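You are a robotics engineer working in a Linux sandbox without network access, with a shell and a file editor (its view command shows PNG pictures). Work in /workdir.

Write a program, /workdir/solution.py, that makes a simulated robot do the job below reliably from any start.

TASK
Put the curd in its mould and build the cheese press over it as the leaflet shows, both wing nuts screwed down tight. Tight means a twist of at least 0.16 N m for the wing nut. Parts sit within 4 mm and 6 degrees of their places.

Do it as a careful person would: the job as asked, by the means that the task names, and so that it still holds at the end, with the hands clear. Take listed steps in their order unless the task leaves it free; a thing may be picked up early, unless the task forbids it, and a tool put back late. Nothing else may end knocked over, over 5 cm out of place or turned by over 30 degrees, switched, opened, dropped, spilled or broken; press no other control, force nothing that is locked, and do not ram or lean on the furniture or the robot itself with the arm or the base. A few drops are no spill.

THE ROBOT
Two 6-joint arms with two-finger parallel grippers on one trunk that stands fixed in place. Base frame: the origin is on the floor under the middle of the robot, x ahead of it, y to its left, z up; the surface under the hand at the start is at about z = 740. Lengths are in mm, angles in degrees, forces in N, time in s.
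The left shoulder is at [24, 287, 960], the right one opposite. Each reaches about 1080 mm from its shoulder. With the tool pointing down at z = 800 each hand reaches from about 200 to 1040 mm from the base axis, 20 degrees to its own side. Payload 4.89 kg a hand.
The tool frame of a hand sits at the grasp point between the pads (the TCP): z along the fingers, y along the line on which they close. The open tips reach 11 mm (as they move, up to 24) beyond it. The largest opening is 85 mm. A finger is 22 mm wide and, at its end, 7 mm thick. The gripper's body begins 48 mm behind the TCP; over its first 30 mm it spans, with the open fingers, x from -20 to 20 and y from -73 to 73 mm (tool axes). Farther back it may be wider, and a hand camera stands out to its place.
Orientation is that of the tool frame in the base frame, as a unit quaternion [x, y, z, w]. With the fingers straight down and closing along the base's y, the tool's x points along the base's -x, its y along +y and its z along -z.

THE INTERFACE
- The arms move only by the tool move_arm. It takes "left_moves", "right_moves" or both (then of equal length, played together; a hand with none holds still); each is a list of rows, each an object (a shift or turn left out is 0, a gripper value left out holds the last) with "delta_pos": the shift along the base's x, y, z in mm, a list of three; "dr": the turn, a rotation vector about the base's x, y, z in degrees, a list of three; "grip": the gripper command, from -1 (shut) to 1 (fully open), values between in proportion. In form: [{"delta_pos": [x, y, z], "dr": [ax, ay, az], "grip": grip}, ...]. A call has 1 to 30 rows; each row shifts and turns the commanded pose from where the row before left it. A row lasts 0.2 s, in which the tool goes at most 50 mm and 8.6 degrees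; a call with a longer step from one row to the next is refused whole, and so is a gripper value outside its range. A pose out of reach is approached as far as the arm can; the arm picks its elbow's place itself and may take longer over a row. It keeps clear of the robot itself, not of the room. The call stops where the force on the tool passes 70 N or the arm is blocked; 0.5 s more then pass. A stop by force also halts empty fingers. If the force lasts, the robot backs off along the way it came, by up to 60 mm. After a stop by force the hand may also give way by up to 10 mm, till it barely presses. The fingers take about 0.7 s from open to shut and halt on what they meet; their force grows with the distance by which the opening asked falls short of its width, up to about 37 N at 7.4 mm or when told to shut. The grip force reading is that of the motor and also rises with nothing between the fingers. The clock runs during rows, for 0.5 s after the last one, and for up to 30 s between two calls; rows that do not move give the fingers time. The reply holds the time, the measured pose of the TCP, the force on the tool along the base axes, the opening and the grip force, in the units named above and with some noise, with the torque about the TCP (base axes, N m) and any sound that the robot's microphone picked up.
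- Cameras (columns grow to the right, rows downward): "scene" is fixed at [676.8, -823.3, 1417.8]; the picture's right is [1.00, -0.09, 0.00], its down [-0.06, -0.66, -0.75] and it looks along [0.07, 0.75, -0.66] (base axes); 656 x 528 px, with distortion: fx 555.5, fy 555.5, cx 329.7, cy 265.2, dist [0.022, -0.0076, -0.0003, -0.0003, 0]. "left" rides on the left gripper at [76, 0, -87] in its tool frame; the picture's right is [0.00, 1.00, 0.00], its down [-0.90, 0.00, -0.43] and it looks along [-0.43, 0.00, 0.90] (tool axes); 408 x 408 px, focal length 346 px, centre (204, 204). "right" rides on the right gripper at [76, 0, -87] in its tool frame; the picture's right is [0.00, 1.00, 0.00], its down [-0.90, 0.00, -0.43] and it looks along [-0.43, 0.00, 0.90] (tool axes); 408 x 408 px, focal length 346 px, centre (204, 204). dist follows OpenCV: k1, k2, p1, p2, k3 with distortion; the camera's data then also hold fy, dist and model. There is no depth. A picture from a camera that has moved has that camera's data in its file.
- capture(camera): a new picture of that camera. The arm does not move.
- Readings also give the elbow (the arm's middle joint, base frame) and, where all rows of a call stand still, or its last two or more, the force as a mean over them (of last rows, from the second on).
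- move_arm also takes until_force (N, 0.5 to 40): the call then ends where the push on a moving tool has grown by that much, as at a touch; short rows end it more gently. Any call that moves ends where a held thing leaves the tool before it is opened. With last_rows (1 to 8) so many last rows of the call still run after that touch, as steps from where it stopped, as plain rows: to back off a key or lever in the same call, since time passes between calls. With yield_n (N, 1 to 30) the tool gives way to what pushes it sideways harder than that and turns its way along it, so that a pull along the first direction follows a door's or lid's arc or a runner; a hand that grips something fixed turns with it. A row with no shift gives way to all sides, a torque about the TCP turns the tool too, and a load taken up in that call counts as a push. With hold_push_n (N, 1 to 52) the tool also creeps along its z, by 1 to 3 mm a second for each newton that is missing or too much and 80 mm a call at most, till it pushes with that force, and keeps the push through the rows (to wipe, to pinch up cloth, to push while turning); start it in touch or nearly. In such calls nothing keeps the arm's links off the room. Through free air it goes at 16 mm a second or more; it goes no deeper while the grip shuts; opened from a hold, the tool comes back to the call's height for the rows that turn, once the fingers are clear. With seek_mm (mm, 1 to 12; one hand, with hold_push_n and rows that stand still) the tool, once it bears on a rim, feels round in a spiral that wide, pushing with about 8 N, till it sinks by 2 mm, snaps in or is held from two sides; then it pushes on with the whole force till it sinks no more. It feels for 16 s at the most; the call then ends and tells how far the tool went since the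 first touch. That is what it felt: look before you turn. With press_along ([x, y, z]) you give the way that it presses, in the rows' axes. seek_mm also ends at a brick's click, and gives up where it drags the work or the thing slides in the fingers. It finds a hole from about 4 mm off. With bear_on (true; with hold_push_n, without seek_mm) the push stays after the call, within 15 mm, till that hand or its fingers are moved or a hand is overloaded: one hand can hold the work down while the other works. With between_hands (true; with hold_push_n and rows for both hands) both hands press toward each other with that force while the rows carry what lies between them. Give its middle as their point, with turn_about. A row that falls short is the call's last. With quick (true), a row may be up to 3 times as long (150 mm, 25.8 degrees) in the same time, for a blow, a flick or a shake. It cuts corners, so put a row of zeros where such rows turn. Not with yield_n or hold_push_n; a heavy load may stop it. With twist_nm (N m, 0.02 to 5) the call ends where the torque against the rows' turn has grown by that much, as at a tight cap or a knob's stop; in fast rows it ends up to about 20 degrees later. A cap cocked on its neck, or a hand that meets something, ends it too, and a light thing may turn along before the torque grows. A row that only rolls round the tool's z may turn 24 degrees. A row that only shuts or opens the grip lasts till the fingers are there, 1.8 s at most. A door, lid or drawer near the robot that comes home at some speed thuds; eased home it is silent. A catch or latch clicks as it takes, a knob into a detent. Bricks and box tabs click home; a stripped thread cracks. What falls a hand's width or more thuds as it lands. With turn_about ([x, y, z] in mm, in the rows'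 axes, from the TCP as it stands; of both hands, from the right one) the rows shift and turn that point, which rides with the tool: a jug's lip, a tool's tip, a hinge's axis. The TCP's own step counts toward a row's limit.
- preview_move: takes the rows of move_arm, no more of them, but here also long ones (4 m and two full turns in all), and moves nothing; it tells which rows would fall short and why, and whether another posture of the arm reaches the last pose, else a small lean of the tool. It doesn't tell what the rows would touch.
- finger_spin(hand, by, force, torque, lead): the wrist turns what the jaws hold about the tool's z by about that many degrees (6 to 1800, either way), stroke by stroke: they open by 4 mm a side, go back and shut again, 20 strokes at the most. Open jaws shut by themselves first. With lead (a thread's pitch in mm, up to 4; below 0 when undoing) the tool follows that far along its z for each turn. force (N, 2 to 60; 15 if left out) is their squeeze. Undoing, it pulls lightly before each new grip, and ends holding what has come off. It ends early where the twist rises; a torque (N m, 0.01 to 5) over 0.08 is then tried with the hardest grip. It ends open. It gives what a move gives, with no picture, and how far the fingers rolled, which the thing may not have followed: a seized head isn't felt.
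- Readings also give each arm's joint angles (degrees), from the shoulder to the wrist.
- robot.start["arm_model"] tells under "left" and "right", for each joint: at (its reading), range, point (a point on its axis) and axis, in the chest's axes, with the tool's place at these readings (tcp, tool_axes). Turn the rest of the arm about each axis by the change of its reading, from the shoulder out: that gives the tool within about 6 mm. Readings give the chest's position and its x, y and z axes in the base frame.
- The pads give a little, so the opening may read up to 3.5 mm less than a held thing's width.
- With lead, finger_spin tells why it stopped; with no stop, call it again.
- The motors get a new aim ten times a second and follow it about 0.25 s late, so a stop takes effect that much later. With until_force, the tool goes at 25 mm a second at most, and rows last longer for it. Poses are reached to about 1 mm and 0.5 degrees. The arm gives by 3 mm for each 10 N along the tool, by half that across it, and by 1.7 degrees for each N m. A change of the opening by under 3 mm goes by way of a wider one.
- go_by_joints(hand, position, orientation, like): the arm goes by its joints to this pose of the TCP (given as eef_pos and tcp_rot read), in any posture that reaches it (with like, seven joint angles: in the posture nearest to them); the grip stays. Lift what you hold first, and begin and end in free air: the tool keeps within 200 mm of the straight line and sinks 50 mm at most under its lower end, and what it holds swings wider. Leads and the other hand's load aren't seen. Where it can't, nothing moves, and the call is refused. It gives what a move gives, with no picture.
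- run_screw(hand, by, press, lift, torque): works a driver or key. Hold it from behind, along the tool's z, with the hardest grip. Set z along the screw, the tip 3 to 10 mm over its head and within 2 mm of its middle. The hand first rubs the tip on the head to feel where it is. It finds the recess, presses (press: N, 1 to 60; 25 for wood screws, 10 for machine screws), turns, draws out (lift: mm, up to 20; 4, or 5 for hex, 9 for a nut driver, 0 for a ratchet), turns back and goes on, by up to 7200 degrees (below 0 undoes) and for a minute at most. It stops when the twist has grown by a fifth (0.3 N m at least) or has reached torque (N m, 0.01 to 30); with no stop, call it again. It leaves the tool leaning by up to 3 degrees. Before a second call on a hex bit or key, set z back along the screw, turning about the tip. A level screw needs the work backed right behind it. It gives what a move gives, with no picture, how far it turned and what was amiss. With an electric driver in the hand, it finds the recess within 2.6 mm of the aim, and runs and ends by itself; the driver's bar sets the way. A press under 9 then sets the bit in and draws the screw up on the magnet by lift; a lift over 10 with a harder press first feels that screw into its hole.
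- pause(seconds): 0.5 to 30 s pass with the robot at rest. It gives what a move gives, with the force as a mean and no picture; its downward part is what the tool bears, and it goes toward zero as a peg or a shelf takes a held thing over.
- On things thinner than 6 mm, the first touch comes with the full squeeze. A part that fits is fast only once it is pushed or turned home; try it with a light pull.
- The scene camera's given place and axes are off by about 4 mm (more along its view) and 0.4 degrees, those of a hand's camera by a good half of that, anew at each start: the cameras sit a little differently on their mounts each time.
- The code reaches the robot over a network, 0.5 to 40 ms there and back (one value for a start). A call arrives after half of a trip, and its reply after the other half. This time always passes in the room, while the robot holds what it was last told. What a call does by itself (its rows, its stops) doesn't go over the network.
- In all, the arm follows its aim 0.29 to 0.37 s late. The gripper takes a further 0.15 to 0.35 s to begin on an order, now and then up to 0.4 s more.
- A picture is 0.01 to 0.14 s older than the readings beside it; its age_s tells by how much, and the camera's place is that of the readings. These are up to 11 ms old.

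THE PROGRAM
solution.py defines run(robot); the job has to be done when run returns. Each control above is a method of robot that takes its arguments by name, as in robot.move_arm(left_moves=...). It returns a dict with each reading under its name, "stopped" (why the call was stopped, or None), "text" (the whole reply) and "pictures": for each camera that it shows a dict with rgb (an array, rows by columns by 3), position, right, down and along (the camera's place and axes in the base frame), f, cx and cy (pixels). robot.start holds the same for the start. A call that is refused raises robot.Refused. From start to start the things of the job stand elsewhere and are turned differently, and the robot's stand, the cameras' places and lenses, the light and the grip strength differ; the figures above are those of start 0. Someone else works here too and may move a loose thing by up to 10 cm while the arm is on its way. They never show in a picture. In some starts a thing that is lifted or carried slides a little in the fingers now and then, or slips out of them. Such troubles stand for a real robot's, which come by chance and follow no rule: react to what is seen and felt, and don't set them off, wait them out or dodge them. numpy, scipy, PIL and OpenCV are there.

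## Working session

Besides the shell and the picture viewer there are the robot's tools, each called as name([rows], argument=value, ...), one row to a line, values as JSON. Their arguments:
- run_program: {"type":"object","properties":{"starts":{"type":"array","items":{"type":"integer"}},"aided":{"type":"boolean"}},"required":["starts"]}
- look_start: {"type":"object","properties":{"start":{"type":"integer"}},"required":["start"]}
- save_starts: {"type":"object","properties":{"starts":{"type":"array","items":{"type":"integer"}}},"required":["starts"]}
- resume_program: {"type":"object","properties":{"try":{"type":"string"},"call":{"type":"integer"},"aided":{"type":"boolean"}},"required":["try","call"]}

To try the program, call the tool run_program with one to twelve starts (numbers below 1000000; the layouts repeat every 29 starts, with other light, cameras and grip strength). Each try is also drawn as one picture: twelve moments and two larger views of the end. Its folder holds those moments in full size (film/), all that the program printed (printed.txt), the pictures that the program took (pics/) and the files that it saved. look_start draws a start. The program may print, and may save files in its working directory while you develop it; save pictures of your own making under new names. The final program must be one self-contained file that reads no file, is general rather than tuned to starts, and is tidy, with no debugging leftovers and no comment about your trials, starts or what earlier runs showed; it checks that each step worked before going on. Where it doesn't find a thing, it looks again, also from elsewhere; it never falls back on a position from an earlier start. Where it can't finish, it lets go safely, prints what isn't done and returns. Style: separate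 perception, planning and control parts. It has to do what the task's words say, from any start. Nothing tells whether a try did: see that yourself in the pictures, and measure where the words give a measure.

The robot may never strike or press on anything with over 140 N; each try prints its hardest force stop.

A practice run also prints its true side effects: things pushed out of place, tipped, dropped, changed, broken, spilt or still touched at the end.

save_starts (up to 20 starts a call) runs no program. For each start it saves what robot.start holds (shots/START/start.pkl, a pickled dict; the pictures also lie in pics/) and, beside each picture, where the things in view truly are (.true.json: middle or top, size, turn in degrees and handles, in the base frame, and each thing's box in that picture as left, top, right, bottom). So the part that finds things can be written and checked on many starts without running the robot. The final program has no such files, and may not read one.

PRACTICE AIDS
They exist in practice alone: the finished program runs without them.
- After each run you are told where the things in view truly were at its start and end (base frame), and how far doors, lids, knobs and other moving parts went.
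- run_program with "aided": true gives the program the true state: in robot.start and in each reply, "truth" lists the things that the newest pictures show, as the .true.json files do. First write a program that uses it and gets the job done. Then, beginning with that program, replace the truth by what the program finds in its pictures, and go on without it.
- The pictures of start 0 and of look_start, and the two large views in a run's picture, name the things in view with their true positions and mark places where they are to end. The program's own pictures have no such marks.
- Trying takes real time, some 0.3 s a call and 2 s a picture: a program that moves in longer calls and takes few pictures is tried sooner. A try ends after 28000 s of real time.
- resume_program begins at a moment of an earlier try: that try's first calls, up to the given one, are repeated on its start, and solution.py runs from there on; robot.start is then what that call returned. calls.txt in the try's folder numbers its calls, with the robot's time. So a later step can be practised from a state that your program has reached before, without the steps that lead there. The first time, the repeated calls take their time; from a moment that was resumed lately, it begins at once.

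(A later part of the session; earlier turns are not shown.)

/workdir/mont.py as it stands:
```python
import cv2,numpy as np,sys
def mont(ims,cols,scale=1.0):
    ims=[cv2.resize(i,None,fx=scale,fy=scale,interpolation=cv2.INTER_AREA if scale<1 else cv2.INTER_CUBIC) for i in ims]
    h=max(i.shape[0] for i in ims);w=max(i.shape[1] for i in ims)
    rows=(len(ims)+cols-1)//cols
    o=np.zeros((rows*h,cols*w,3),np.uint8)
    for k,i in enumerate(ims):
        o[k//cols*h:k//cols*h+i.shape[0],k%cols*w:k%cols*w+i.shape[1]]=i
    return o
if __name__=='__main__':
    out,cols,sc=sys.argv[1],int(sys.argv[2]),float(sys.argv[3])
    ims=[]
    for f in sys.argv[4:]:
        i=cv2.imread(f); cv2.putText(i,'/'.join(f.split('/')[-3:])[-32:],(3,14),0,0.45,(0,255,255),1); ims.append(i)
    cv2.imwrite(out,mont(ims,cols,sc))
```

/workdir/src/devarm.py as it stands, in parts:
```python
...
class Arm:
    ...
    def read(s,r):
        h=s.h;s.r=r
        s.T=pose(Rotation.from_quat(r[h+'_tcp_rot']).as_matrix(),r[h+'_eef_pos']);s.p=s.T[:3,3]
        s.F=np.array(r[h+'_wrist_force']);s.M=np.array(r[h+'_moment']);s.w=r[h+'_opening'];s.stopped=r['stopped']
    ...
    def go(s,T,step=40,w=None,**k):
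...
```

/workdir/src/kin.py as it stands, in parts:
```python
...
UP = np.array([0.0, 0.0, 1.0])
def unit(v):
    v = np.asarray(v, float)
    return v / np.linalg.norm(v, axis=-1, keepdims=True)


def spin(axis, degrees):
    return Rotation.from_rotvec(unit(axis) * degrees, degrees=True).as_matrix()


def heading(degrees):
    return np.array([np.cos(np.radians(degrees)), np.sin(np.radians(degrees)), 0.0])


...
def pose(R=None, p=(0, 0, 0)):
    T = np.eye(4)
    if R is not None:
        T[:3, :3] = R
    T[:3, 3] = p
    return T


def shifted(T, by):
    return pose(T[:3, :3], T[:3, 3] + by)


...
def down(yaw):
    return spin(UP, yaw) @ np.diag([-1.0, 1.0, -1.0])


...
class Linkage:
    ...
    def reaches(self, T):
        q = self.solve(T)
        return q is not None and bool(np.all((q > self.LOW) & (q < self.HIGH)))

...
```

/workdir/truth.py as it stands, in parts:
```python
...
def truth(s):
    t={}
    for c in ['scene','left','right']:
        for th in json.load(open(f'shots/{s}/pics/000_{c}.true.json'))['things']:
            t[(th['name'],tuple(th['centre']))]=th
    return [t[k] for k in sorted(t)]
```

```bash
cd /workdir
cat > src/t3.py <<'E'
def run(robot):
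    L,R=Arm(robot,'left'),Arm(robot,'right');tr={}
    def cap(a,n):
        r=a.cap(n)
        for t in r['truth']: tr[(t['name'],tuple(t['centre']))]=t
    for t in robot.start['truth']: tr[(t['name'],tuple(t['centre']))]=t
    def both(TL,TR):
        n=int(np.ceil(max(np.linalg.norm(T[:3,3]-a.aim[:3,3]) for a,T in((L,TL),(R,TR)))/48))
        rows=[[dict(delta_pos=list((T[:3,3]-a.aim[:3,3])/n))]*n for a,T in((L,TL),(R,TR))]
        r=robot.move_arm(left_moves=rows[0],right_moves=rows[1])
        for a,T in((L,TL),(R,TR)):a.read(r);a.aim=T
    for k,(x,yl,yr) in enumerate([(545,170,-400),(790,170,-400),(790,460,-130),(545,460,-130)]):
        both(pose(down(0),[x,yl,1070]),pose(down(0),[x,yr,1070]));cap(L,f'svL{k}');cap(R,f'svR{k}')
    B=np.array([t for t in tr.values() if t['name']=='press base'][0]['centre'])
    def calib(a):
        for k,(yaw,z,back) in enumerate([(0,1000,30),(-110,1040,50),(110,1000,20)]):
            yaw=yaw-a.link.side*20;Rm=down(yaw);p=np.array([B[0],B[1],z])+Rm[:,0]*back
            while not a.link.reaches(pose(Rm,p)): p=p+10*unit((a.link.shoulder-p)*[1,1,0])
            a.go(pose(Rm,p),step=48);cap(a,f'cal{a.h[0]}{k}')
    R.go(pose(down(0),[500,-450,1070]),step=48);calib(L);L.go(pose(down(0),[500,450,1070]),step=48);calib(R)
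    def view(a,c,az,el,d):
        for extra in range(0,50,8):
          for azz in (az,az*0.6):
            al=heading(azz)*np.sin(np.radians(el+extra))-UP*np.cos(np.radians(el+extra));Rm=spin(heading(azz+90),25.4-el-extra)@down(azz)
            T=pose(Rm,c-al*d-Rm@[76,0,-87])
            if a.link.reaches(T): return T
    k=0
    for t in list(tr.values()):
        if t['name'] in('wing nut','press spring') and (t['tilt'] or t['foot_top_z'][0]>741 or (t['name']=='wing nut' and k==0)):
            c=np.array(t['centre'])
            if np.linalg.norm(c[:2]-B[:2])<150: d=330
            else: d=200
            for j,az in enumerate((-35,35)):
                T=view(R,c,az,25,d)
                if T is None: continue
                if j==0:R.go(shifted(T,[0,0,max(0,1010-T[2,3])*0.7]),step=48) if R.link.reaches(shifted(T,[0,0,max(0,1010-T[2,3])*0.7])) else None
                R.go(T,step=48);cap(R,f'cl{k}_{j}')
            json.dump(t,open(f'cl{k}.json','w'));k+=1
            R.go(pose(down(0),[min(R.p[0],750),R.p[1],1010]),step=48)
    json.dump(list(tr.values()),open('truth.json','w'))
E
cat src/kin.py src/devarm.py src/t3.py > solution.py
```

```text
(no output)
```

run_program(starts=[19,21,3,11,16,17], aided=true)

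```text
start 19: the program ran to its end; ended at 65 s after 44 calls; force stops 0; side effects: none; picture: runs/011_start19/film.png
truly, at the start (base frame, mm): press base middle [647.0, 31.0, 850.0], turned 13.0 degrees; whey pan middle [796.0, 472.0, 751.0], turned 93.0 degrees; cheese mould middle [619.0, 266.0, 777.0], turned 4.0 degrees; wrapped curd middle [762.0, 191.0, 767.0], turned -147.0 degrees; follower disc middle [674.0, 511.0, 756.0], turned 16.0 degrees; blue pusher middle [537.0, 329.0, 758.0], turned -3.0 degrees; press bar middle [518.0, -201.0, 748.0], turned -102.0 degrees; press spring middle [794.0, -92.0, 754.0], turned 144.0 degrees; thick washer middle [612.0, -180.0, 760.0], turned -89.0 degrees; press bar middle [821.0, -214.0, 748.0], turned 166.0 degrees; press spring middle [712.0, -109.0, 748.0], turned 93.0 degrees; thick washer middle [664.0, -178.0, 760.0], turned -89.0 degrees; wing nut middle [723.0, -160.0, 748.0], turned -175.0 degrees; wing nut middle [563.0, -217.0, 747.0], turned 20.0 degrees; curd saucer middle [770.0, 310.0, 748.0], turned -90.0 degrees; peg board middle [638.0, -179.0, 752.0], turned -89.0 degrees
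truly, at the end (base frame, mm): press base middle [647.0, 31.0, 850.0], turned 13.0 degrees; whey pan middle [796.0, 472.0, 751.0], turned 93.0 degrees; cheese mould middle [619.0, 266.0, 777.0], turned 4.0 degrees; wrapped curd middle [762.0, 191.0, 767.0], turned -147.0 degrees; follower disc middle [674.0, 511.0, 756.0], turned 16.0 degrees; blue pusher middle [537.0, 329.0, 758.0], turned -3.0 degrees; press bar middle [518.0, -201.0, 748.0], turned -102.0 degrees; press spring middle [794.0, -92.0, 754.0], turned 144.0 degrees; thick washer middle [612.0, -180.0, 760.0], turned -89.0 degrees; press bar middle [821.0, -214.0, 748.0], turned 166.0 degrees; press spring middle [712.0, -109.0, 748.0], turned 93.0 degrees; thick washer middle [664.0, -178.0, 760.0], turned -89.0 degrees; wing nut middle [723.0, -160.0, 748.0], turned -175.0 degrees; wing nut middle [563.0, -217.0, 747.0], turned 20.0 degrees; peg board middle [638.0, -179.0, 752.0], turned -89.0 degrees; curd saucer middle [770.0, 310.0, 748.0], turned -90.0 degrees

start 21: the program ran to its end; ended at 57 s after 38 calls; force stops 0; side effects: none; picture: runs/011_start21/film.png
truly, at the start (base frame, mm): press base middle [660.0, 137.0, 850.0], turned -20.0 degrees; whey pan middle [647.0, 325.0, 751.0], turned 116.0 degrees; cheese mould middle [824.0, 484.0, 777.0], turned 149.0 degrees; wrapped curd middle [876.0, 173.0, 767.0], turned 107.0 degrees; follower disc middle [789.0, 608.0, 756.0], turned 71.0 degrees; blue pusher middle [636.0, 540.0, 758.0], turned 36.0 degrees; press bar middle [789.0, -107.0, 748.0], turned -90.0 degrees; press spring middle [612.0, -1.0, 754.0], turned 72.0 degrees; thick washer middle [635.0, -146.0, 760.0], turned -92.0 degrees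; press bar middle [904.0, 4.0, 748.0], turned -92.0 degrees; press spring middle [708.0, -222.0, 764.0], turned 73.0 degrees; thick washer middle [687.0, -148.0, 760.0], turned -92.0 degrees; wing nut middle [564.0, -196.0, 751.0], turned -120.0 degrees; wing nut middle [644.0, -36.0, 754.0], turned 94.0 degrees; peg board middle [661.0, -147.0, 752.0], turned -92.0 degrees; curd saucer middle [820.0, 360.0, 748.0], turned -90.0 degrees
truly, at the end (base frame, mm): press base middle [660.0, 137.0, 850.0], turned -20.0 degrees; whey pan middle [647.0, 325.0, 751.0], turned 116.0 degrees; cheese mould middle [824.0, 484.0, 777.0], turned 149.0 degrees; wrapped curd middle [876.0, 173.0, 767.0], turned 107.0 degrees; follower disc middle [789.0, 608.0, 756.0], turned 71.0 degrees; blue pusher middle [636.0, 540.0, 758.0], turned 36.0 degrees; press bar middle [789.0, -107.0, 748.0], turned -90.0 degrees; press spring middle [612.0, -1.0, 754.0], turned 72.0 degrees; thick washer middle [635.0, -146.0, 760.0], turned -92.0 degrees; press bar middle [904.0, 4.0, 748.0], turned -92.0 degrees; press spring middle [708.0, -222.0, 764.0], turned 73.0 degrees; thick washer middle [687.0, -148.0, 760.0], turned -92.0 degrees; wing nut middle [564.0, -196.0, 751.0], turned -120.0 degrees; wing nut middle [644.0, -36.0, 754.0], turned 94.0 degrees; peg board middle [661.0, -147.0, 752.0], turned -92.0 degrees

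start 3: the program ran to its end; ended at 59 s after 38 calls; force stops 0; side effects: none; picture: runs/011_start3/film.png
truly, at the start (base frame, mm): press base middle [725.0, 48.0, 850.0], turned 0.0 degrees; whey pan middle [672.0, 268.0, 751.0], turned -107.0 degrees; cheese mould middle [744.0, 386.0, 777.0], turned -180.0 degrees; wrapped curd middle [871.0, -72.0, 767.0], turned -155.0 degrees; follower disc middle [894.0, 377.0, 756.0], turned -8.0 degrees; blue pusher middle [887.0, 541.0, 758.0], turned -31.0 degrees; press bar middle [819.0, -337.0, 748.0], turned 101.0 degrees; press spring middle [927.0, -296.0, 770.0], turned 52.0 degrees; thick washer middle [653.0, -267.0, 760.0], turned -61.0 degrees; press bar middle [919.0, -294.0, 748.0], turned -81.0 degrees; press spring middle [624.0, -55.0, 754.0], turned 124.0 degrees; thick washer middle [699.0, -241.0, 760.0], turned -61.0 degrees; wing nut middle [839.0, -264.0, 753.0], turned -175.0 degrees; wing nut middle [999.0, -177.0, 751.0], turned 113.0 degrees; peg board middle [676.0, -254.0, 752.0], turned -61.0 degrees
truly, at the end (base frame, mm): press base middle [725.0, 48.0, 850.0], turned 0.0 degrees; whey pan middle [672.0, 268.0, 751.0], turned -107.0 degrees; cheese mould middle [744.0, 386.0, 777.0], turned -180.0 degrees; wrapped curd middle [871.0, -72.0, 767.0], turned -155.0 degrees; follower disc middle [894.0, 377.0, 756.0], turned -8.0 degrees; blue pusher middle [887.0, 541.0, 758.0], turned -31.0 degrees; press bar middle [819.0, -337.0, 748.0], turned 101.0 degrees; press spring middle [927.0, -296.0, 770.0], turned 52.0 degrees; thick washer middle [653.0, -267.0, 760.0], turned -61.0 degrees; press bar middle [919.0, -294.0, 748.0], turned -81.0 degrees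; press spring middle [624.0, -55.0, 754.0], turned 124.0 degrees; thick washer middle [699.0, -241.0, 760.0], turned -61.0 degrees; wing nut middle [839.0, -264.0, 753.0], turned -175.0 degrees; wing nut middle [999.0, -177.0, 751.0], turned 113.0 degrees; peg board middle [676.0, -254.0, 752.0], turned -61.0 degrees

start 11: the program ran to its end; ended at 52 s after 32 calls; force stops 0; side effects: none; picture: runs/011_start11/film.png
truly, at the start (base frame, mm): press base middle [728.0, -65.0, 850.0], turned -52.0 degrees; whey pan middle [525.0, 99.0, 751.0], turned -150.0 degrees; cheese mould middle [807.0, 289.0, 777.0], turned 33.0 degrees; wrapped curd middle [669.0, 229.0, 767.0], turned 8.0 degrees; follower disc middle [619.0, 350.0, 756.0], turned 127.0 degrees; blue pusher middle [514.0, 217.0, 758.0], turned -110.0 degrees; press bar middle [800.0, -345.0, 748.0], turned -101.0 degrees; press spring middle [604.0, -467.0, 754.0], turned 86.0 degrees; thick washer middle [657.0, -311.0, 760.0], turned -96.0 degrees; press bar middle [520.0, -339.0, 748.0], turned -83.0 degrees; press spring middle [568.0, -446.0, 754.0], turned 164.0 degrees; thick washer middle [708.0, -316.0, 760.0], turned -96.0 degrees; wing nut middle [489.0, -331.0, 754.0], turned -174.0 degrees; wing nut middle [546.0, -182.0, 751.0], turned -40.0 degrees; peg board middle [682.0, -314.0, 752.0], turned -96.0 degrees; curd saucer middle [770.0, 160.0, 748.0], turned -90.0 degrees
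truly, at the end (base frame, mm): press base middle [728.0, -65.0, 850.0], turned -52.0 degrees; whey pan middle [525.0, 99.0, 751.0], turned -150.0 degrees; cheese mould middle [807.0, 289.0, 777.0], turned 33.0 degrees; wrapped curd middle [669.0, 229.0, 767.0], turned 8.0 degrees; follower disc middle [619.0, 350.0, 756.0], turned 127.0 degrees; blue pusher middle [514.0, 217.0, 758.0], turned -110.0 degrees; press bar middle [800.0, -345.0, 748.0], turned -101.0 degrees; press spring middle [604.0, -467.0, 754.0], turned 86.0 degrees; thick washer middle [657.0, -311.0, 760.0], turned -96.0 degrees; press bar middle [520.0, -339.0, 748.0], turned -83.0 degrees; press spring middle [568.0, -446.0, 754.0], turned 164.0 degrees; thick washer middle [708.0, -316.0, 760.0], turned -96.0 degrees; wing nut middle [489.0, -331.0, 754.0], turned -174.0 degrees; wing nut middle [546.0, -182.0, 751.0], turned -40.0 degrees; peg board middle [682.0, -314.0, 752.0], turned -96.0 degrees

start 16: the program ran to its end; ended at 57 s after 37 calls; force stops 0; side effects: none; picture: runs/011_start16/film.png
truly, at the start (base frame, mm): press base middle [861.0, 46.0, 850.0], turned 170.0 degrees; whey pan middle [653.0, 35.0, 751.0], turned 43.0 degrees; cheese mould middle [665.0, 402.0, 777.0], turned -135.0 degrees; wrapped curd middle [799.0, 368.0, 767.0], turned 142.0 degrees; follower disc middle [731.0, 194.0, 756.0], turned -13.0 degrees; blue pusher middle [896.0, 470.0, 758.0], turned 97.0 degrees; press bar middle [654.0, -414.0, 748.0], turned 105.0 degrees; press spring middle [790.0, -402.0, 754.0], turned -52.0 degrees; thick washer middle [743.0, -214.0, 760.0], turned -93.0 degrees; press bar middle [940.0, -296.0, 748.0], turned 112.0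 degrees; press spring middle [697.0, -16.0, 754.0], turned -33.0 degrees; thick washer middle [795.0, -217.0, 760.0], turned -93.0 degrees; wing nut middle [956.0, -167.0, 751.0], turned -9.0 degrees; wing nut middle [632.0, -303.0, 748.0], turned -166.0 degrees; peg board middle [769.0, -216.0, 752.0], turned -93.0 degrees; curd saucer middle [870.0, 210.0, 748.0], turned -90.0 degrees
truly, at the end (base frame, mm): press base middle [861.0, 46.0, 850.0], turned 170.0 degrees; whey pan middle [653.0, 35.0, 751.0], turned 43.0 degrees; cheese mould middle [665.0, 402.0, 777.0], turned -135.0 degrees; wrapped curd middle [799.0, 368.0, 767.0], turned 142.0 degrees; follower disc middle [731.0, 194.0, 756.0], turned -13.0 degrees; blue pusher middle [896.0, 470.0, 758.0], turned 97.0 degrees; press bar middle [654.0, -414.0, 748.0], turned 105.0 degrees; press spring middle [790.0, -402.0, 754.0], turned -52.0 degrees; thick washer middle [743.0, -214.0, 760.0], turned -93.0 degrees; press bar middle [940.0, -296.0, 748.0], turned 112.0 degrees; press spring middle [697.0, -16.0, 754.0], turned -33.0 degrees; thick washer middle [795.0, -217.0, 760.0], turned -93.0 degrees; wing nut middle [956.0, -167.0, 751.0], turned -9.0 degrees; wing nut middle [632.0, -303.0, 748.0], turned -166.0 degrees; peg board middle [769.0, -216.0, 752.0], turned -93.0 degrees

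start 17: the program ran to its end; ended at 58 s after 37 calls; force stops 0; side effects: none; picture: runs/011_start17/film.png
truly, at the start (base frame, mm): press base middle [833.0, 129.0, 850.0], turned -118.0 degrees; whey pan middle [616.0, 408.0, 751.0], turned 157.0 degrees; cheese mould middle [658.0, 568.0, 777.0], turned 35.0 degrees; wrapped curd middle [651.0, 235.0, 767.0], turned 27.0 degrees; follower disc middle [851.0, 559.0, 756.0], turned 112.0 degrees; blue pusher middle [759.0, 399.0, 758.0], turned 59.0 degrees; press bar middle [867.0, -279.0, 748.0], turned 34.0 degrees; press spring middle [813.0, -116.0, 754.0], turned -170.0 degrees; thick washer middle [738.0, -166.0, 760.0], turned -66.0 degrees; press bar middle [907.0, -113.0, 748.0], turned 75.0 degrees; press spring middle [675.0, 55.0, 754.0], turned 71.0 degrees; thick washer middle [785.0, -144.0, 760.0], turned -66.0 degrees; wing nut middle [933.0, -147.0, 752.0], turned -17.0 degrees; wing nut middle [826.0, -253.0, 752.0], turned 107.0 degrees; curd saucer middle [870.0, 360.0, 748.0], turned -90.0 degrees; peg board middle [762.0, -155.0, 752.0], turned -66.0 degrees
truly, at the end (base frame, mm): press base middle [833.0, 129.0, 850.0], turned -118.0 degrees; whey pan middle [616.0, 408.0, 751.0], turned 157.0 degrees; cheese mould middle [658.0, 568.0, 777.0], turned 35.0 degrees; wrapped curd middle [651.0, 235.0, 767.0], turned 27.0 degrees; follower disc middle [851.0, 559.0, 756.0], turned 112.0 degrees; blue pusher middle [759.0, 399.0, 758.0], turned 59.0 degrees; press bar middle [867.0, -279.0, 748.0], turned 34.0 degrees; press spring middle [813.0, -116.0, 754.0], turned -170.0 degrees; thick washer middle [738.0, -166.0, 760.0], turned -66.0 degrees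; press bar middle [907.0, -113.0, 748.0], turned 75.0 degrees; press spring middle [675.0, 55.0, 754.0], turned 71.0 degrees; thick washer middle [785.0, -144.0, 760.0], turned -66.0 degrees; wing nut middle [933.0, -147.0, 752.0], turned -17.0 degrees; wing nut middle [826.0, -253.0, 752.0], turned 107.0 degrees; peg board middle [762.0, -155.0, 752.0], turned -66.0 degrees
```

```bash
cd /workdir; ls -d runs/*; stat -c '%y %n' runs/01[1-6]*/calls.txt
```

```text
runs/002_start1
runs/004_start0
runs/005_start0
runs/006_start0
runs/007_start0
runs/008_start24
runs/009_start24
runs/010_start24
runs/011_start11
runs/011_start16
runs/011_start17
runs/011_start19
runs/011_start21
runs/011_start3
1970-01-01 00:00:00.000000000 +0000 runs/011_start11/calls.txt
1970-01-01 00:00:00.000000000 +0000 runs/011_start16/calls.txt
1970-01-01 00:00:00.000000000 +0000 runs/011_start17/calls.txt
1970-01-01 00:00:00.000000000 +0000 runs/011_start19/calls.txt
1970-01-01 00:00:00.000000000 +0000 runs/011_start21/calls.txt
1970-01-01 00:00:00.000000000 +0000 runs/011_start3/calls.txt
```

run_program(starts=[58,30,33,35,37,38,39,42,43,47,49,56], aided=true)

```text
start 58: the program ran to its end; ended at 59 s after 38 calls; force stops 0; side effects: none; picture: runs/012_start58/film.png
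truly, at the start (base frame, mm): press base middle [734.0, -45.0, 850.0], turned -90.0 degrees; whey pan middle [733.0, 191.0, 751.0], turned -78.0 degrees; cheese mould middle [639.0, 335.0, 777.0], turned 143.0 degrees; wrapped curd middle [621.0, 91.0, 767.0], turned 179.0 degrees; follower disc middle [888.0, 278.0, 756.0], turned 134.0 degrees; blue pusher middle [838.0, 365.0, 758.0], turned -139.0 degrees; press bar middle [865.0, -318.0, 748.0], turned -104.0 degrees; press spring middle [895.0, -57.0, 754.0], turned -61.0 degrees; thick washer middle [657.0, -363.0, 760.0], turned -67.0 degrees; press bar middle [915.0, -162.0, 748.0], turned -174.0 degrees; press spring middle [632.0, -182.0, 754.0], turned 28.0 degrees; thick washer middle [705.0, -342.0, 760.0], turned -67.0 degrees; wing nut middle [595.0, -344.0, 751.0], turned 7.0 degrees; wing nut middle [770.0, -456.0, 747.0], turned 16.0 degrees; peg board middle [681.0, -353.0, 752.0], turned -67.0 degrees
truly, at the end (base frame, mm): press base middle [734.0, -45.0, 850.0], turned -90.0 degrees; whey pan middle [733.0, 191.0, 751.0], turned -78.0 degrees; cheese mould middle [639.0, 335.0, 777.0], turned 143.0 degrees; wrapped curd middle [621.0, 91.0, 767.0], turned 179.0 degrees; follower disc middle [888.0, 278.0, 756.0], turned 134.0 degrees; blue pusher middle [838.0, 365.0, 758.0], turned -139.0 degrees; press bar middle [865.0, -318.0, 748.0], turned -104.0 degrees; press spring middle [895.0, -57.0, 754.0], turned -61.0 degrees; thick washer middle [657.0, -363.0, 760.0], turned -67.0 degrees; press bar middle [915.0, -162.0, 748.0], turned -174.0 degrees; press spring middle [632.0, -182.0, 754.0], turned 28.0 degrees; thick washer middle [705.0, -342.0, 760.0], turned -67.0 degrees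; wing nut middle [595.0, -344.0, 751.0], turned 7.0 degrees; wing nut middle [770.0, -456.0, 747.0], turned 16.0 degrees; peg board middle [681.0, -353.0, 752.0], turned -67.0 degrees

start 30: the program ran to its end; ended at 60 s after 38 calls; force stops 0; side effects: none; picture: runs/012_start30/film.png
truly, at the start (base frame, mm): press base middle [725.0, 108.0, 850.0], turned 85.0 degrees; whey pan middle [655.0, 286.0, 751.0], turned -89.0 degrees; cheese mould middle [676.0, 398.0, 777.0], turned -73.0 degrees; wrapped curd middle [965.0, 359.0, 767.0], turned 46.0 degrees; follower disc middle [797.0, 434.0, 756.0], turned -152.0 degrees; blue pusher middle [783.0, 557.0, 758.0], turned 42.0 degrees; press bar middle [976.0, -212.0, 748.0], turned 100.0 degrees; press spring middle [910.0, -239.0, 754.0], turned 174.0 degrees; thick washer middle [649.0, -152.0, 760.0], turned -73.0 degrees; press bar middle [687.0, -321.0, 748.0], turned -17.0 degrees; press spring middle [897.0, 21.0, 754.0], turned -137.0 degrees; thick washer middle [698.0, -136.0, 760.0], turned -73.0 degrees; wing nut middle [874.0, -159.0, 751.0], turned -147.0 degrees; wing nut middle [654.0, -191.0, 761.0], turned -150.0 degrees; peg board middle [673.0, -144.0, 752.0], turned -73.0 degrees; curd saucer middle [870.0, 310.0, 748.0], turned -90.0 degrees
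truly, at the end (base frame, mm): press base middle [725.0, 108.0, 850.0], turned 85.0 degrees; whey pan middle [655.0, 286.0, 751.0], turned -89.0 degrees; cheese mould middle [676.0, 398.0, 777.0], turned -73.0 degrees; wrapped curd middle [965.0, 359.0, 767.0], turned 46.0 degrees; follower disc middle [797.0, 434.0, 756.0], turned -152.0 degrees; blue pusher middle [783.0, 557.0, 758.0], turned 42.0 degrees; press bar middle [976.0, -212.0, 748.0], turned 100.0 degrees; press spring middle [910.0, -239.0, 754.0], turned 174.0 degrees; thick washer middle [649.0, -152.0, 760.0], turned -73.0 degrees; press bar middle [687.0, -321.0, 748.0], turned -17.0 degrees; press spring middle [897.0, 21.0, 754.0], turned -137.0 degrees; thick washer middle [698.0, -136.0, 760.0], turned -73.0 degrees; wing nut middle [874.0, -159.0, 751.0], turned -147.0 degrees; wing nut middle [654.0, -191.0, 761.0], turned -150.0 degrees; peg board middle [673.0, -144.0, 752.0], turned -73.0 degrees

start 33: the program ran to its end; ended at 56 s after 38 calls; force stops 0; side effects: none; picture: runs/012_start33/film.png
truly, at the start (base frame, mm): press base middle [728.0, 45.0, 850.0], turned -86.0 degrees; whey pan middle [796.0, 425.0, 751.0], turned -164.0 degrees; cheese mould middle [632.0, 232.0, 777.0], turned -126.0 degrees; wrapped curd middle [889.0, 81.0, 767.0], turned 53.0 degrees; follower disc middle [604.0, 508.0, 756.0], turned 142.0 degrees; blue pusher middle [691.0, 384.0, 758.0], turned -95.0 degrees; press bar middle [775.0, -212.0, 748.0], turned -115.0 degrees; press spring middle [842.0, -29.0, 754.0], turned 107.0 degrees; thick washer middle [569.0, -199.0, 760.0], turned -101.0 degrees; press bar middle [804.0, -387.0, 748.0], turned 161.0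 degrees; press spring middle [617.0, 122.0, 754.0], turned 145.0 degrees; thick washer middle [620.0, -209.0, 760.0], turned -101.0 degrees; wing nut middle [900.0, -304.0, 751.0], turned -154.0 degrees; wing nut middle [744.0, -265.0, 767.0], turned -47.0 degrees; peg board middle [594.0, -204.0, 752.0], turned -101.0 degrees; curd saucer middle [820.0, 260.0, 748.0], turned -90.0 degrees
truly, at the end (base frame, mm): press base middle [728.0, 45.0, 850.0], turned -86.0 degrees; whey pan middle [796.0, 425.0, 751.0], turned -164.0 degrees; cheese mould middle [632.0, 232.0, 777.0], turned -126.0 degrees; wrapped curd middle [889.0, 81.0, 767.0], turned 53.0 degrees; follower disc middle [604.0, 508.0, 756.0], turned 142.0 degrees; blue pusher middle [691.0, 384.0, 758.0], turned -95.0 degrees; press bar middle [775.0, -212.0, 748.0], turned -115.0 degrees; press spring middle [842.0, -29.0, 754.0], turned 107.0 degrees; thick washer middle [569.0, -199.0, 760.0], turned -101.0 degrees; press bar middle [804.0, -387.0, 748.0], turned 161.0 degrees; press spring middle [617.0, 122.0, 754.0], turned 145.0 degrees; thick washer middle [620.0, -209.0, 760.0], turned -101.0 degrees; wing nut middle [900.0, -304.0, 751.0], turned -154.0 degrees; wing nut middle [744.0, -265.0, 767.0], turned -47.0 degrees; peg board middle [594.0, -204.0, 752.0], turned -101.0 degrees

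start 35: the program ran to its end; ended at 51 s after 32 calls; force stops 0; side effects: none; picture: runs/012_start35/film.png
truly, at the start (base frame, mm): press base middle [811.0, -53.0, 850.0], turned -119.0 degrees; whey pan middle [733.0, 431.0, 751.0], turned -30.0 degrees; cheese mould middle [631.0, 119.0, 777.0], turned 129.0 degrees; wrapped curd middle [637.0, -148.0, 767.0], turned -85.0 degrees; follower disc middle [734.0, 199.0, 756.0], turned 162.0 degrees; blue pusher middle [857.0, 388.0, 758.0], turned 158.0 degrees; press bar middle [880.0, -323.0, 748.0], turned 124.0 degrees; press spring middle [676.0, 32.0, 754.0], turned 85.0 degrees; thick washer middle [701.0, -307.0, 760.0], turned -88.0 degrees; press bar middle [763.0, -507.0, 748.0], turned 32.0 degrees; press spring middle [646.0, -242.0, 754.0], turned -14.0 degrees; thick washer middle [753.0, -305.0, 760.0], turned -88.0 degrees; wing nut middle [880.0, -342.0, 767.0], turned 83.0 degrees; wing nut middle [945.0, -365.0, 751.0], turned 144.0 degrees; peg board middle [727.0, -306.0, 752.0], turned -88.0 degrees
truly, at the end (base frame, mm): press base middle [811.0, -53.0, 850.0], turned -119.0 degrees; whey pan middle [733.0, 431.0, 751.0], turned -30.0 degrees; cheese mould middle [631.0, 119.0, 777.0], turned 129.0 degrees; wrapped curd middle [637.0, -148.0, 767.0], turned -85.0 degrees; follower disc middle [734.0, 199.0, 756.0], turned 162.0 degrees; blue pusher middle [857.0, 388.0, 758.0], turned 158.0 degrees; press bar middle [880.0, -323.0, 748.0], turned 124.0 degrees; press spring middle [676.0, 32.0, 754.0], turned 85.0 degrees; thick washer middle [701.0, -307.0, 760.0], turned -88.0 degrees; press bar middle [763.0, -507.0, 748.0], turned 32.0 degrees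; press spring middle [646.0, -242.0, 754.0], turned -14.0 degrees; thick washer middle [753.0, -305.0, 760.0], turned -88.0 degrees; wing nut middle [880.0, -342.0, 767.0], turned 83.0 degrees; wing nut middle [945.0, -365.0, 751.0], turned 144.0 degrees; peg board middle [727.0, -306.0, 752.0], turned -88.0 degrees; leaflet middle [1127.0, -167.0, 873.0], turned -94.0 degrees

start 37: the program ran to its end; ended at 60 s after 37 calls; force stops 0; side effects: none; picture: runs/012_start37/film.png
truly, at the start (base frame, mm): press base middle [681.0, 72.0, 850.0], turned -178.0 degrees; whey pan middle [547.0, 268.0, 751.0], turned -69.0 degrees; cheese mould middle [574.0, 406.0, 777.0], turned 60.0 degrees; wrapped curd middle [874.0, 74.0, 767.0], turned 3.0 degrees; follower disc middle [802.0, 476.0, 756.0], turned -108.0 degrees; blue pusher middle [629.0, 562.0, 758.0], turned 163.0 degrees; press bar middle [765.0, -272.0, 748.0], turned -101.0 degrees; press spring middle [533.0, -183.0, 754.0], turned -89.0 degrees; thick washer middle [599.0, -131.0, 760.0], turned -84.0 degrees; press bar middle [916.0, -236.0, 748.0], turned -141.0 degrees; press spring middle [782.0, -187.0, 770.0], turned 56.0 degrees; thick washer middle [651.0, -126.0, 760.0], turned -84.0 degrees; wing nut middle [823.0, -51.0, 751.0], turned 112.0 degrees; wing nut middle [938.0, -173.0, 752.0], turned 152.0 degrees; curd saucer middle [770.0, 310.0, 748.0], turned -90.0 degrees; peg board middle [625.0, -128.0, 752.0], turned -84.0 degrees
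truly, at the end (base frame, mm): press base middle [681.0, 72.0, 850.0], turned -178.0 degrees; whey pan middle [547.0, 268.0, 751.0], turned -69.0 degrees; cheese mould middle [574.0, 406.0, 777.0], turned 60.0 degrees; wrapped curd middle [874.0, 74.0, 767.0], turned 3.0 degrees; follower disc middle [802.0, 476.0, 756.0], turned -108.0 degrees; blue pusher middle [629.0, 562.0, 758.0], turned 163.0 degrees; press bar middle [765.0, -272.0, 748.0], turned -101.0 degrees; press spring middle [533.0, -183.0, 754.0], turned -89.0 degrees; thick washer middle [599.0, -131.0, 760.0], turned -84.0 degrees; press bar middle [916.0, -236.0, 748.0], turned -141.0 degrees; press spring middle [782.0, -187.0, 770.0], turned 56.0 degrees; thick washer middle [651.0, -126.0, 760.0], turned -84.0 degrees; wing nut middle [823.0, -51.0, 751.0], turned 112.0 degrees; wing nut middle [938.0, -173.0, 752.0], turned 152.0 degrees; peg board middle [625.0, -128.0, 752.0], turned -84.0 degrees; curd saucer middle [770.0, 310.0, 748.0], turned -90.0 degrees

start 38: the program ran to its end; ended at 49 s after 32 calls; force stops 0; side effects: none; picture: runs/012_start38/film.png
truly, at the start (base frame, mm): press base middle [689.0, 85.0, 850.0], turned -7.0 degrees; whey pan middle [634.0, 336.0, 751.0], turned -88.0 degrees; cheese mould middle [586.0, 223.0, 777.0], turned 163.0 degrees; wrapped curd middle [881.0, 92.0, 767.0], turned -126.0 degrees; follower disc middle [834.0, 482.0, 756.0], turned -138.0 degrees; blue pusher middle [650.0, 594.0, 758.0], turned 40.0 degrees; press bar middle [775.0, -206.0, 748.0], turned -97.0 degrees; press spring middle [550.0, -21.0, 754.0], turned -61.0 degrees; thick washer middle [632.0, -152.0, 760.0], turned -98.0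 degrees; press bar middle [845.0, -115.0, 748.0], turned -91.0 degrees; press spring middle [725.0, -243.0, 748.0], turned -95.0 degrees; thick washer middle [684.0, -159.0, 760.0], turned -98.0 degrees; wing nut middle [911.0, -111.0, 751.0], turned 52.0 degrees; wing nut middle [613.0, -39.0, 751.0], turned 157.0 degrees; peg board middle [658.0, -156.0, 752.0], turned -98.0 degrees
truly, at the end (base frame, mm): press base middle [689.0, 85.0, 850.0], turned -7.0 degrees; whey pan middle [634.0, 336.0, 751.0], turned -88.0 degrees; cheese mould middle [586.0, 223.0, 777.0], turned 163.0 degrees; wrapped curd middle [881.0, 92.0, 767.0], turned -126.0 degrees; follower disc middle [834.0, 482.0, 756.0], turned -138.0 degrees; press bar middle [775.0, -206.0, 748.0], turned -97.0 degrees; press spring middle [550.0, -21.0, 754.0], turned -61.0 degrees; thick washer middle [632.0, -152.0, 760.0], turned -98.0 degrees; press bar middle [845.0, -115.0, 748.0], turned -91.0 degrees; press spring middle [725.0, -243.0, 748.0], turned -95.0 degrees; thick washer middle [684.0, -159.0, 760.0], turned -98.0 degrees; wing nut middle [911.0, -111.0, 751.0], turned 52.0 degrees; wing nut middle [613.0, -39.0, 751.0], turned 157.0 degrees; peg board middle [658.0, -156.0, 752.0], turned -98.0 degrees

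start 39: the program ran to its end; ended at 52 s after 32 calls; force stops 0; side effects: none; picture: runs/012_start39/film.png
truly, at the start (base frame, mm): press base middle [789.0, 51.0, 850.0], turned -89.0 degrees; whey pan middle [606.0, 137.0, 751.0], turned -25.0 degrees; cheese mould middle [712.0, 278.0, 777.0], turned -162.0 degrees; wrapped curd middle [931.0, 121.0, 767.0], turned 132.0 degrees; follower disc middle [1020.0, 410.0, 756.0], turned 50.0 degrees; blue pusher middle [1028.0, 257.0, 758.0], turned -133.0 degrees; press bar middle [837.0, -207.0, 748.0], turned -90.0 degrees; press spring middle [809.0, -83.0, 754.0], turned -101.0 degrees; thick washer middle [680.0, -198.0, 760.0], turned -103.0 degrees; press bar middle [916.0, -110.0, 748.0], turned -74.0 degrees; press spring middle [935.0, -300.0, 754.0], turned -7.0 degrees; thick washer middle [731.0, -209.0, 760.0], turned -103.0 degrees; wing nut middle [893.0, -213.0, 751.0], turned 47.0 degrees; wing nut middle [937.0, -42.0, 751.0], turned -48.0 degrees; peg board middle [705.0, -203.0, 752.0], turned -103.0 degrees; curd saucer middle [870.0, 260.0, 748.0], turned -90.0 degrees
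truly, at the end (base frame, mm): press base middle [789.0, 51.0, 850.0], turned -89.0 degrees; whey pan middle [606.0, 137.0, 751.0], turned -25.0 degrees; cheese mould middle [712.0, 278.0, 777.0], turned -162.0 degrees; wrapped curd middle [931.0, 121.0, 767.0], turned 132.0 degrees; follower disc middle [1020.0, 410.0, 756.0], turned 50.0 degrees; blue pusher middle [1028.0, 257.0, 758.0], turned -133.0 degrees; press bar middle [837.0, -207.0, 748.0], turned -90.0 degrees; press spring middle [809.0, -83.0, 754.0], turned -101.0 degrees; thick washer middle [680.0, -198.0, 760.0], turned -103.0 degrees; press bar middle [916.0, -110.0, 748.0], turned -74.0 degrees; press spring middle [935.0, -300.0, 754.0], turned -7.0 degrees; thick washer middle [731.0, -209.0, 760.0], turned -103.0 degrees; wing nut middle [893.0, -213.0, 751.0], turned 47.0 degrees; wing nut middle [937.0, -42.0, 751.0], turned -48.0 degrees; peg board middle [705.0, -203.0, 752.0], turned -103.0 degrees

start 42: the program ran to its end; ended at 49 s after 32 calls; force stops 0; side effects: none; picture: runs/012_start42/film.png
truly, at the start (base frame, mm): press base middle [814.0, 90.0, 850.0], turned 97.0 degrees; whey pan middle [665.0, 174.0, 751.0], turned -174.0 degrees; cheese mould middle [706.0, 298.0, 777.0], turned 102.0 degrees; wrapped curd middle [812.0, 257.0, 767.0], turned -110.0 degrees; follower disc middle [685.0, 403.0, 756.0], turned 34.0 degrees; blue pusher middle [720.0, 517.0, 758.0], turned 15.0 degrees; press bar middle [884.0, -177.0, 748.0], turned -86.0 degrees; press spring middle [1015.0, 97.0, 754.0], turned -71.0 degrees; thick washer middle [747.0, -206.0, 760.0], turned -97.0 degrees; press bar middle [958.0, -223.0, 748.0], turned 93.0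 degrees; press spring middle [870.0, -116.0, 770.0], turned -160.0 degrees; thick washer middle [799.0, -213.0, 760.0], turned -97.0 degrees; wing nut middle [953.0, -73.0, 751.0], turned -163.0 degrees; wing nut middle [669.0, -285.0, 751.0], turned -14.0 degrees; peg board middle [773.0, -209.0, 752.0], turned -97.0 degrees
truly, at the end (base frame, mm): press base middle [814.0, 90.0, 850.0], turned 97.0 degrees; whey pan middle [665.0, 174.0, 751.0], turned -174.0 degrees; cheese mould middle [706.0, 298.0, 777.0], turned 102.0 degrees; wrapped curd middle [812.0, 257.0, 767.0], turned -110.0 degrees; follower disc middle [685.0, 403.0, 756.0], turned 34.0 degrees; blue pusher middle [720.0, 517.0, 758.0], turned 15.0 degrees; press bar middle [884.0, -177.0, 748.0], turned -86.0 degrees; press spring middle [1015.0, 97.0, 754.0], turned -71.0 degrees; thick washer middle [747.0, -206.0, 760.0], turned -97.0 degrees; press bar middle [958.0, -223.0, 748.0], turned 93.0 degrees; press spring middle [870.0, -116.0, 770.0], turned -160.0 degrees; thick washer middle [799.0, -213.0, 760.0], turned -97.0 degrees; wing nut middle [953.0, -73.0, 751.0], turned -163.0 degrees; wing nut middle [669.0, -285.0, 751.0], turned -14.0 degrees; peg board middle [773.0, -209.0, 752.0], turned -97.0 degrees

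start 43: the program ran to its end; ended at 51 s after 32 calls; force stops 0; side effects: none; picture: runs/012_start43/film.png
truly, at the start (base frame, mm): press base middle [852.0, 127.0, 850.0], turned -167.0 degrees; whey pan middle [736.0, 287.0, 751.0], turned -176.0 degrees; cheese mould middle [753.0, 472.0, 777.0], turned 175.0 degrees; wrapped curd middle [870.0, 263.0, 767.0], turned -70.0 degrees; follower disc middle [717.0, 573.0, 756.0], turned 156.0 degrees; blue pusher middle [935.0, 485.0, 758.0], turned 119.0 degrees; press bar middle [856.0, -86.0, 748.0], turned -86.0 degrees; press spring middle [727.0, -262.0, 754.0], turned 5.0 degrees; thick washer middle [730.0, -93.0, 760.0], turned -93.0 degrees; press bar middle [958.0, -190.0, 748.0], turned 80.0 degrees; press spring middle [875.0, -240.0, 754.0], turned -173.0 degrees; thick washer middle [782.0, -96.0, 760.0], turned -93.0 degrees; wing nut middle [659.0, -172.0, 751.0], turned 106.0 degrees; wing nut middle [973.0, -37.0, 751.0], turned -34.0 degrees; curd saucer middle [920.0, 360.0, 748.0], turned -90.0 degrees; peg board middle [756.0, -94.0, 752.0], turned -93.0 degrees
truly, at the end (base frame, mm): press base middle [852.0, 127.0, 850.0], turned -167.0 degrees; whey pan middle [736.0, 287.0, 751.0], turned -176.0 degrees; cheese mould middle [753.0, 472.0, 777.0], turned 175.0 degrees; wrapped curd middle [870.0, 263.0, 767.0], turned -70.0 degrees; follower disc middle [717.0, 573.0, 756.0], turned 156.0 degrees; blue pusher middle [935.0, 485.0, 758.0], turned 119.0 degrees; press bar middle [856.0, -86.0, 748.0], turned -86.0 degrees; press spring middle [727.0, -262.0, 754.0], turned 5.0 degrees; thick washer middle [730.0, -93.0, 760.0], turned -93.0 degrees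; press bar middle [958.0, -190.0, 748.0], turned 80.0 degrees; press spring middle [875.0, -240.0, 754.0], turned -173.0 degrees; thick washer middle [782.0, -96.0, 760.0], turned -93.0 degrees; wing nut middle [659.0, -172.0, 751.0], turned 106.0 degrees; wing nut middle [973.0, -37.0, 751.0], turned -34.0 degrees; peg board middle [756.0, -94.0, 752.0], turned -93.0 degrees

start 47: the program ran to its end; ended at 52 s after 32 calls; force stops 0; side effects: none; picture: runs/012_start47/film.png
truly, at the start (base frame, mm): press base middle [810.0, 14.0, 850.0], turned -99.0 degrees; whey pan middle [717.0, 260.0, 751.0], turned -164.0 degrees; cheese mould middle [893.0, 388.0, 777.0], turned 160.0 degrees; wrapped curd middle [655.0, -90.0, 767.0], turned 174.0 degrees; follower disc middle [960.0, 84.0, 756.0], turned -73.0 degrees; blue pusher middle [706.0, 467.0, 758.0], turned 105.0 degrees; press bar middle [833.0, -256.0, 748.0], turned -88.0 degrees; press spring middle [770.0, -353.0, 754.0], turned -20.0 degrees; thick washer middle [691.0, -273.0, 760.0], turned -97.0 degrees; press bar middle [1030.0, -264.0, 748.0], turned -152.0 degrees; press spring middle [997.0, 8.0, 754.0], turned 38.0 degrees; thick washer middle [742.0, -279.0, 760.0], turned -97.0 degrees; wing nut middle [683.0, -143.0, 747.0], turned -172.0 degrees; wing nut middle [615.0, -318.0, 751.0], turned -103.0 degrees; peg board middle [717.0, -276.0, 752.0], turned -97.0 degrees
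truly, at the end (base frame, mm): press base middle [810.0, 14.0, 850.0], turned -99.0 degrees; whey pan middle [717.0, 260.0, 751.0], turned -164.0 degrees; cheese mould middle [893.0, 388.0, 777.0], turned 160.0 degrees; wrapped curd middle [655.0, -90.0, 767.0], turned 174.0 degrees; follower disc middle [960.0, 84.0, 756.0], turned -73.0 degrees; blue pusher middle [706.0, 467.0, 758.0], turned 105.0 degrees; press bar middle [833.0, -256.0, 748.0], turned -88.0 degrees; press spring middle [770.0, -353.0, 754.0], turned -20.0 degrees; thick washer middle [691.0, -273.0, 760.0], turned -97.0 degrees; press bar middle [1030.0, -264.0, 748.0], turned -152.0 degrees; press spring middle [997.0, 8.0, 754.0], turned 38.0 degrees; thick washer middle [742.0, -279.0, 760.0], turned -97.0 degrees; wing nut middle [683.0, -143.0, 747.0], turned -172.0 degrees; wing nut middle [615.0, -318.0, 751.0], turned -103.0 degrees; peg board middle [717.0, -276.0, 752.0], turned -97.0 degrees

start 49: the program ran to its end; ended at 50 s after 32 calls; force stops 0; side effects: none; picture: runs/012_start49/film.png
truly, at the start (base frame, mm): press base middle [635.0, -76.0, 850.0], turned -2.0 degrees; whey pan middle [629.0, 167.0, 751.0], turned -89.0 degrees; cheese mould middle [714.0, 283.0, 777.0], turned -23.0 degrees; wrapped curd middle [511.0, 102.0, 767.0], turned 114.0 degrees; follower disc middle [722.0, 406.0, 756.0], turned -177.0 degrees; blue pusher middle [530.0, 258.0, 758.0], turned 78.0 degrees; press bar middle [753.0, -351.0, 748.0], turned -86.0 degrees; press spring middle [699.0, -295.0, 754.0], turned 53.0 degrees; thick washer middle [594.0, -304.0, 760.0], turned -90.0 degrees; press bar middle [869.0, -235.0, 748.0], turned -86.0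 degrees; press spring middle [922.0, -281.0, 748.0], turned -85.0 degrees; thick washer middle [646.0, -305.0, 760.0], turned -90.0 degrees; wing nut middle [547.0, -461.0, 751.0], turned -12.0 degrees; wing nut middle [528.0, -315.0, 751.0], turned -31.0 degrees; peg board middle [620.0, -305.0, 752.0], turned -90.0 degrees; curd saucer middle [770.0, 160.0, 748.0], turned -90.0 degrees
truly, at the end (base frame, mm): press base middle [635.0, -76.0, 850.0], turned -2.0 degrees; whey pan middle [629.0, 167.0, 751.0], turned -89.0 degrees; cheese mould middle [714.0, 283.0, 777.0], turned -23.0 degrees; wrapped curd middle [511.0, 102.0, 767.0], turned 114.0 degrees; follower disc middle [722.0, 406.0, 756.0], turned -177.0 degrees; blue pusher middle [530.0, 258.0, 758.0], turned 78.0 degrees; press bar middle [753.0, -351.0, 748.0], turned -86.0 degrees; press spring middle [699.0, -295.0, 754.0], turned 53.0 degrees; thick washer middle [594.0, -304.0, 760.0], turned -90.0 degrees; press bar middle [869.0, -235.0, 748.0], turned -86.0 degrees; press spring middle [922.0, -281.0, 748.0], turned -85.0 degrees; thick washer middle [646.0, -305.0, 760.0], turned -90.0 degrees; wing nut middle [528.0, -315.0, 751.0], turned -31.0 degrees; peg board middle [620.0, -305.0, 752.0], turned -90.0 degrees

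start 56: the program ran to its end; ended at 50 s after 32 calls; force stops 0; side effects: none; picture: runs/012_start56/film.png
truly, at the start (base frame, mm): press base middle [782.0, -126.0, 850.0], turned -1.0 degrees; whey pan middle [974.0, -50.0, 751.0], turned -69.0 degrees; cheese mould middle [715.0, 69.0, 777.0], turned 54.0 degrees; wrapped curd middle [691.0, 234.0, 767.0], turned -179.0 degrees; follower disc middle [835.0, 12.0, 756.0], turned 76.0 degrees; blue pusher middle [732.0, 347.0, 758.0], turned 61.0 degrees; press bar middle [844.0, -516.0, 748.0], turned 13.0 degrees; press spring middle [869.0, -327.0, 754.0], turned 77.0 degrees; thick washer middle [738.0, -308.0, 760.0], turned -93.0 degrees; press bar middle [995.0, -365.0, 748.0], turned 117.0 degrees; press spring middle [896.0, -376.0, 754.0], turned -7.0 degrees; thick washer middle [790.0, -310.0, 760.0], turned -93.0 degrees; wing nut middle [676.0, -442.0, 751.0], turned 67.0 degrees; wing nut middle [1012.0, -204.0, 751.0], turned 8.0 degrees; peg board middle [764.0, -309.0, 752.0], turned -93.0 degrees
truly, at the end (base frame, mm): press base middle [782.0, -126.0, 850.0], turned -1.0 degrees; whey pan middle [974.0, -50.0, 751.0], turned -69.0 degrees; cheese mould middle [715.0, 69.0, 777.0], turned 54.0 degrees; wrapped curd middle [691.0, 234.0, 767.0], turned -179.0 degrees; follower disc middle [835.0, 12.0, 756.0], turned 76.0 degrees; blue pusher middle [732.0, 347.0, 758.0], turned 61.0 degrees; press bar middle [844.0, -516.0, 748.0], turned 13.0 degrees; press spring middle [869.0, -327.0, 754.0], turned 77.0 degrees; thick washer middle [738.0, -308.0, 760.0], turned -93.0 degrees; press bar middle [995.0, -365.0, 748.0], turned 117.0 degrees; press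 spring middle [896.0, -376.0, 754.0], turned -7.0 degrees; thick washer middle [790.0, -310.0, 760.0], turned -93.0 degrees; wing nut middle [676.0, -442.0, 751.0], turned 67.0 degrees; wing nut middle [1012.0, -204.0, 751.0], turned 8.0 degrees; peg board middle [764.0, -309.0, 752.0], turned -93.0 degrees
```

```bash
cd /workdir
python3 mont.py tmp/m1.png 6 0.8 runs/011_start19/{svR0,svR1,svR3,svL0,svL2,call1}.png runs/012_start35/{svR0,svR1,svR3,svL0,svL2,call1}.png runs/012_start47/{svR0,svR1,svR3,svL0,svL2,call1}.png
```

```text
(no output)
```

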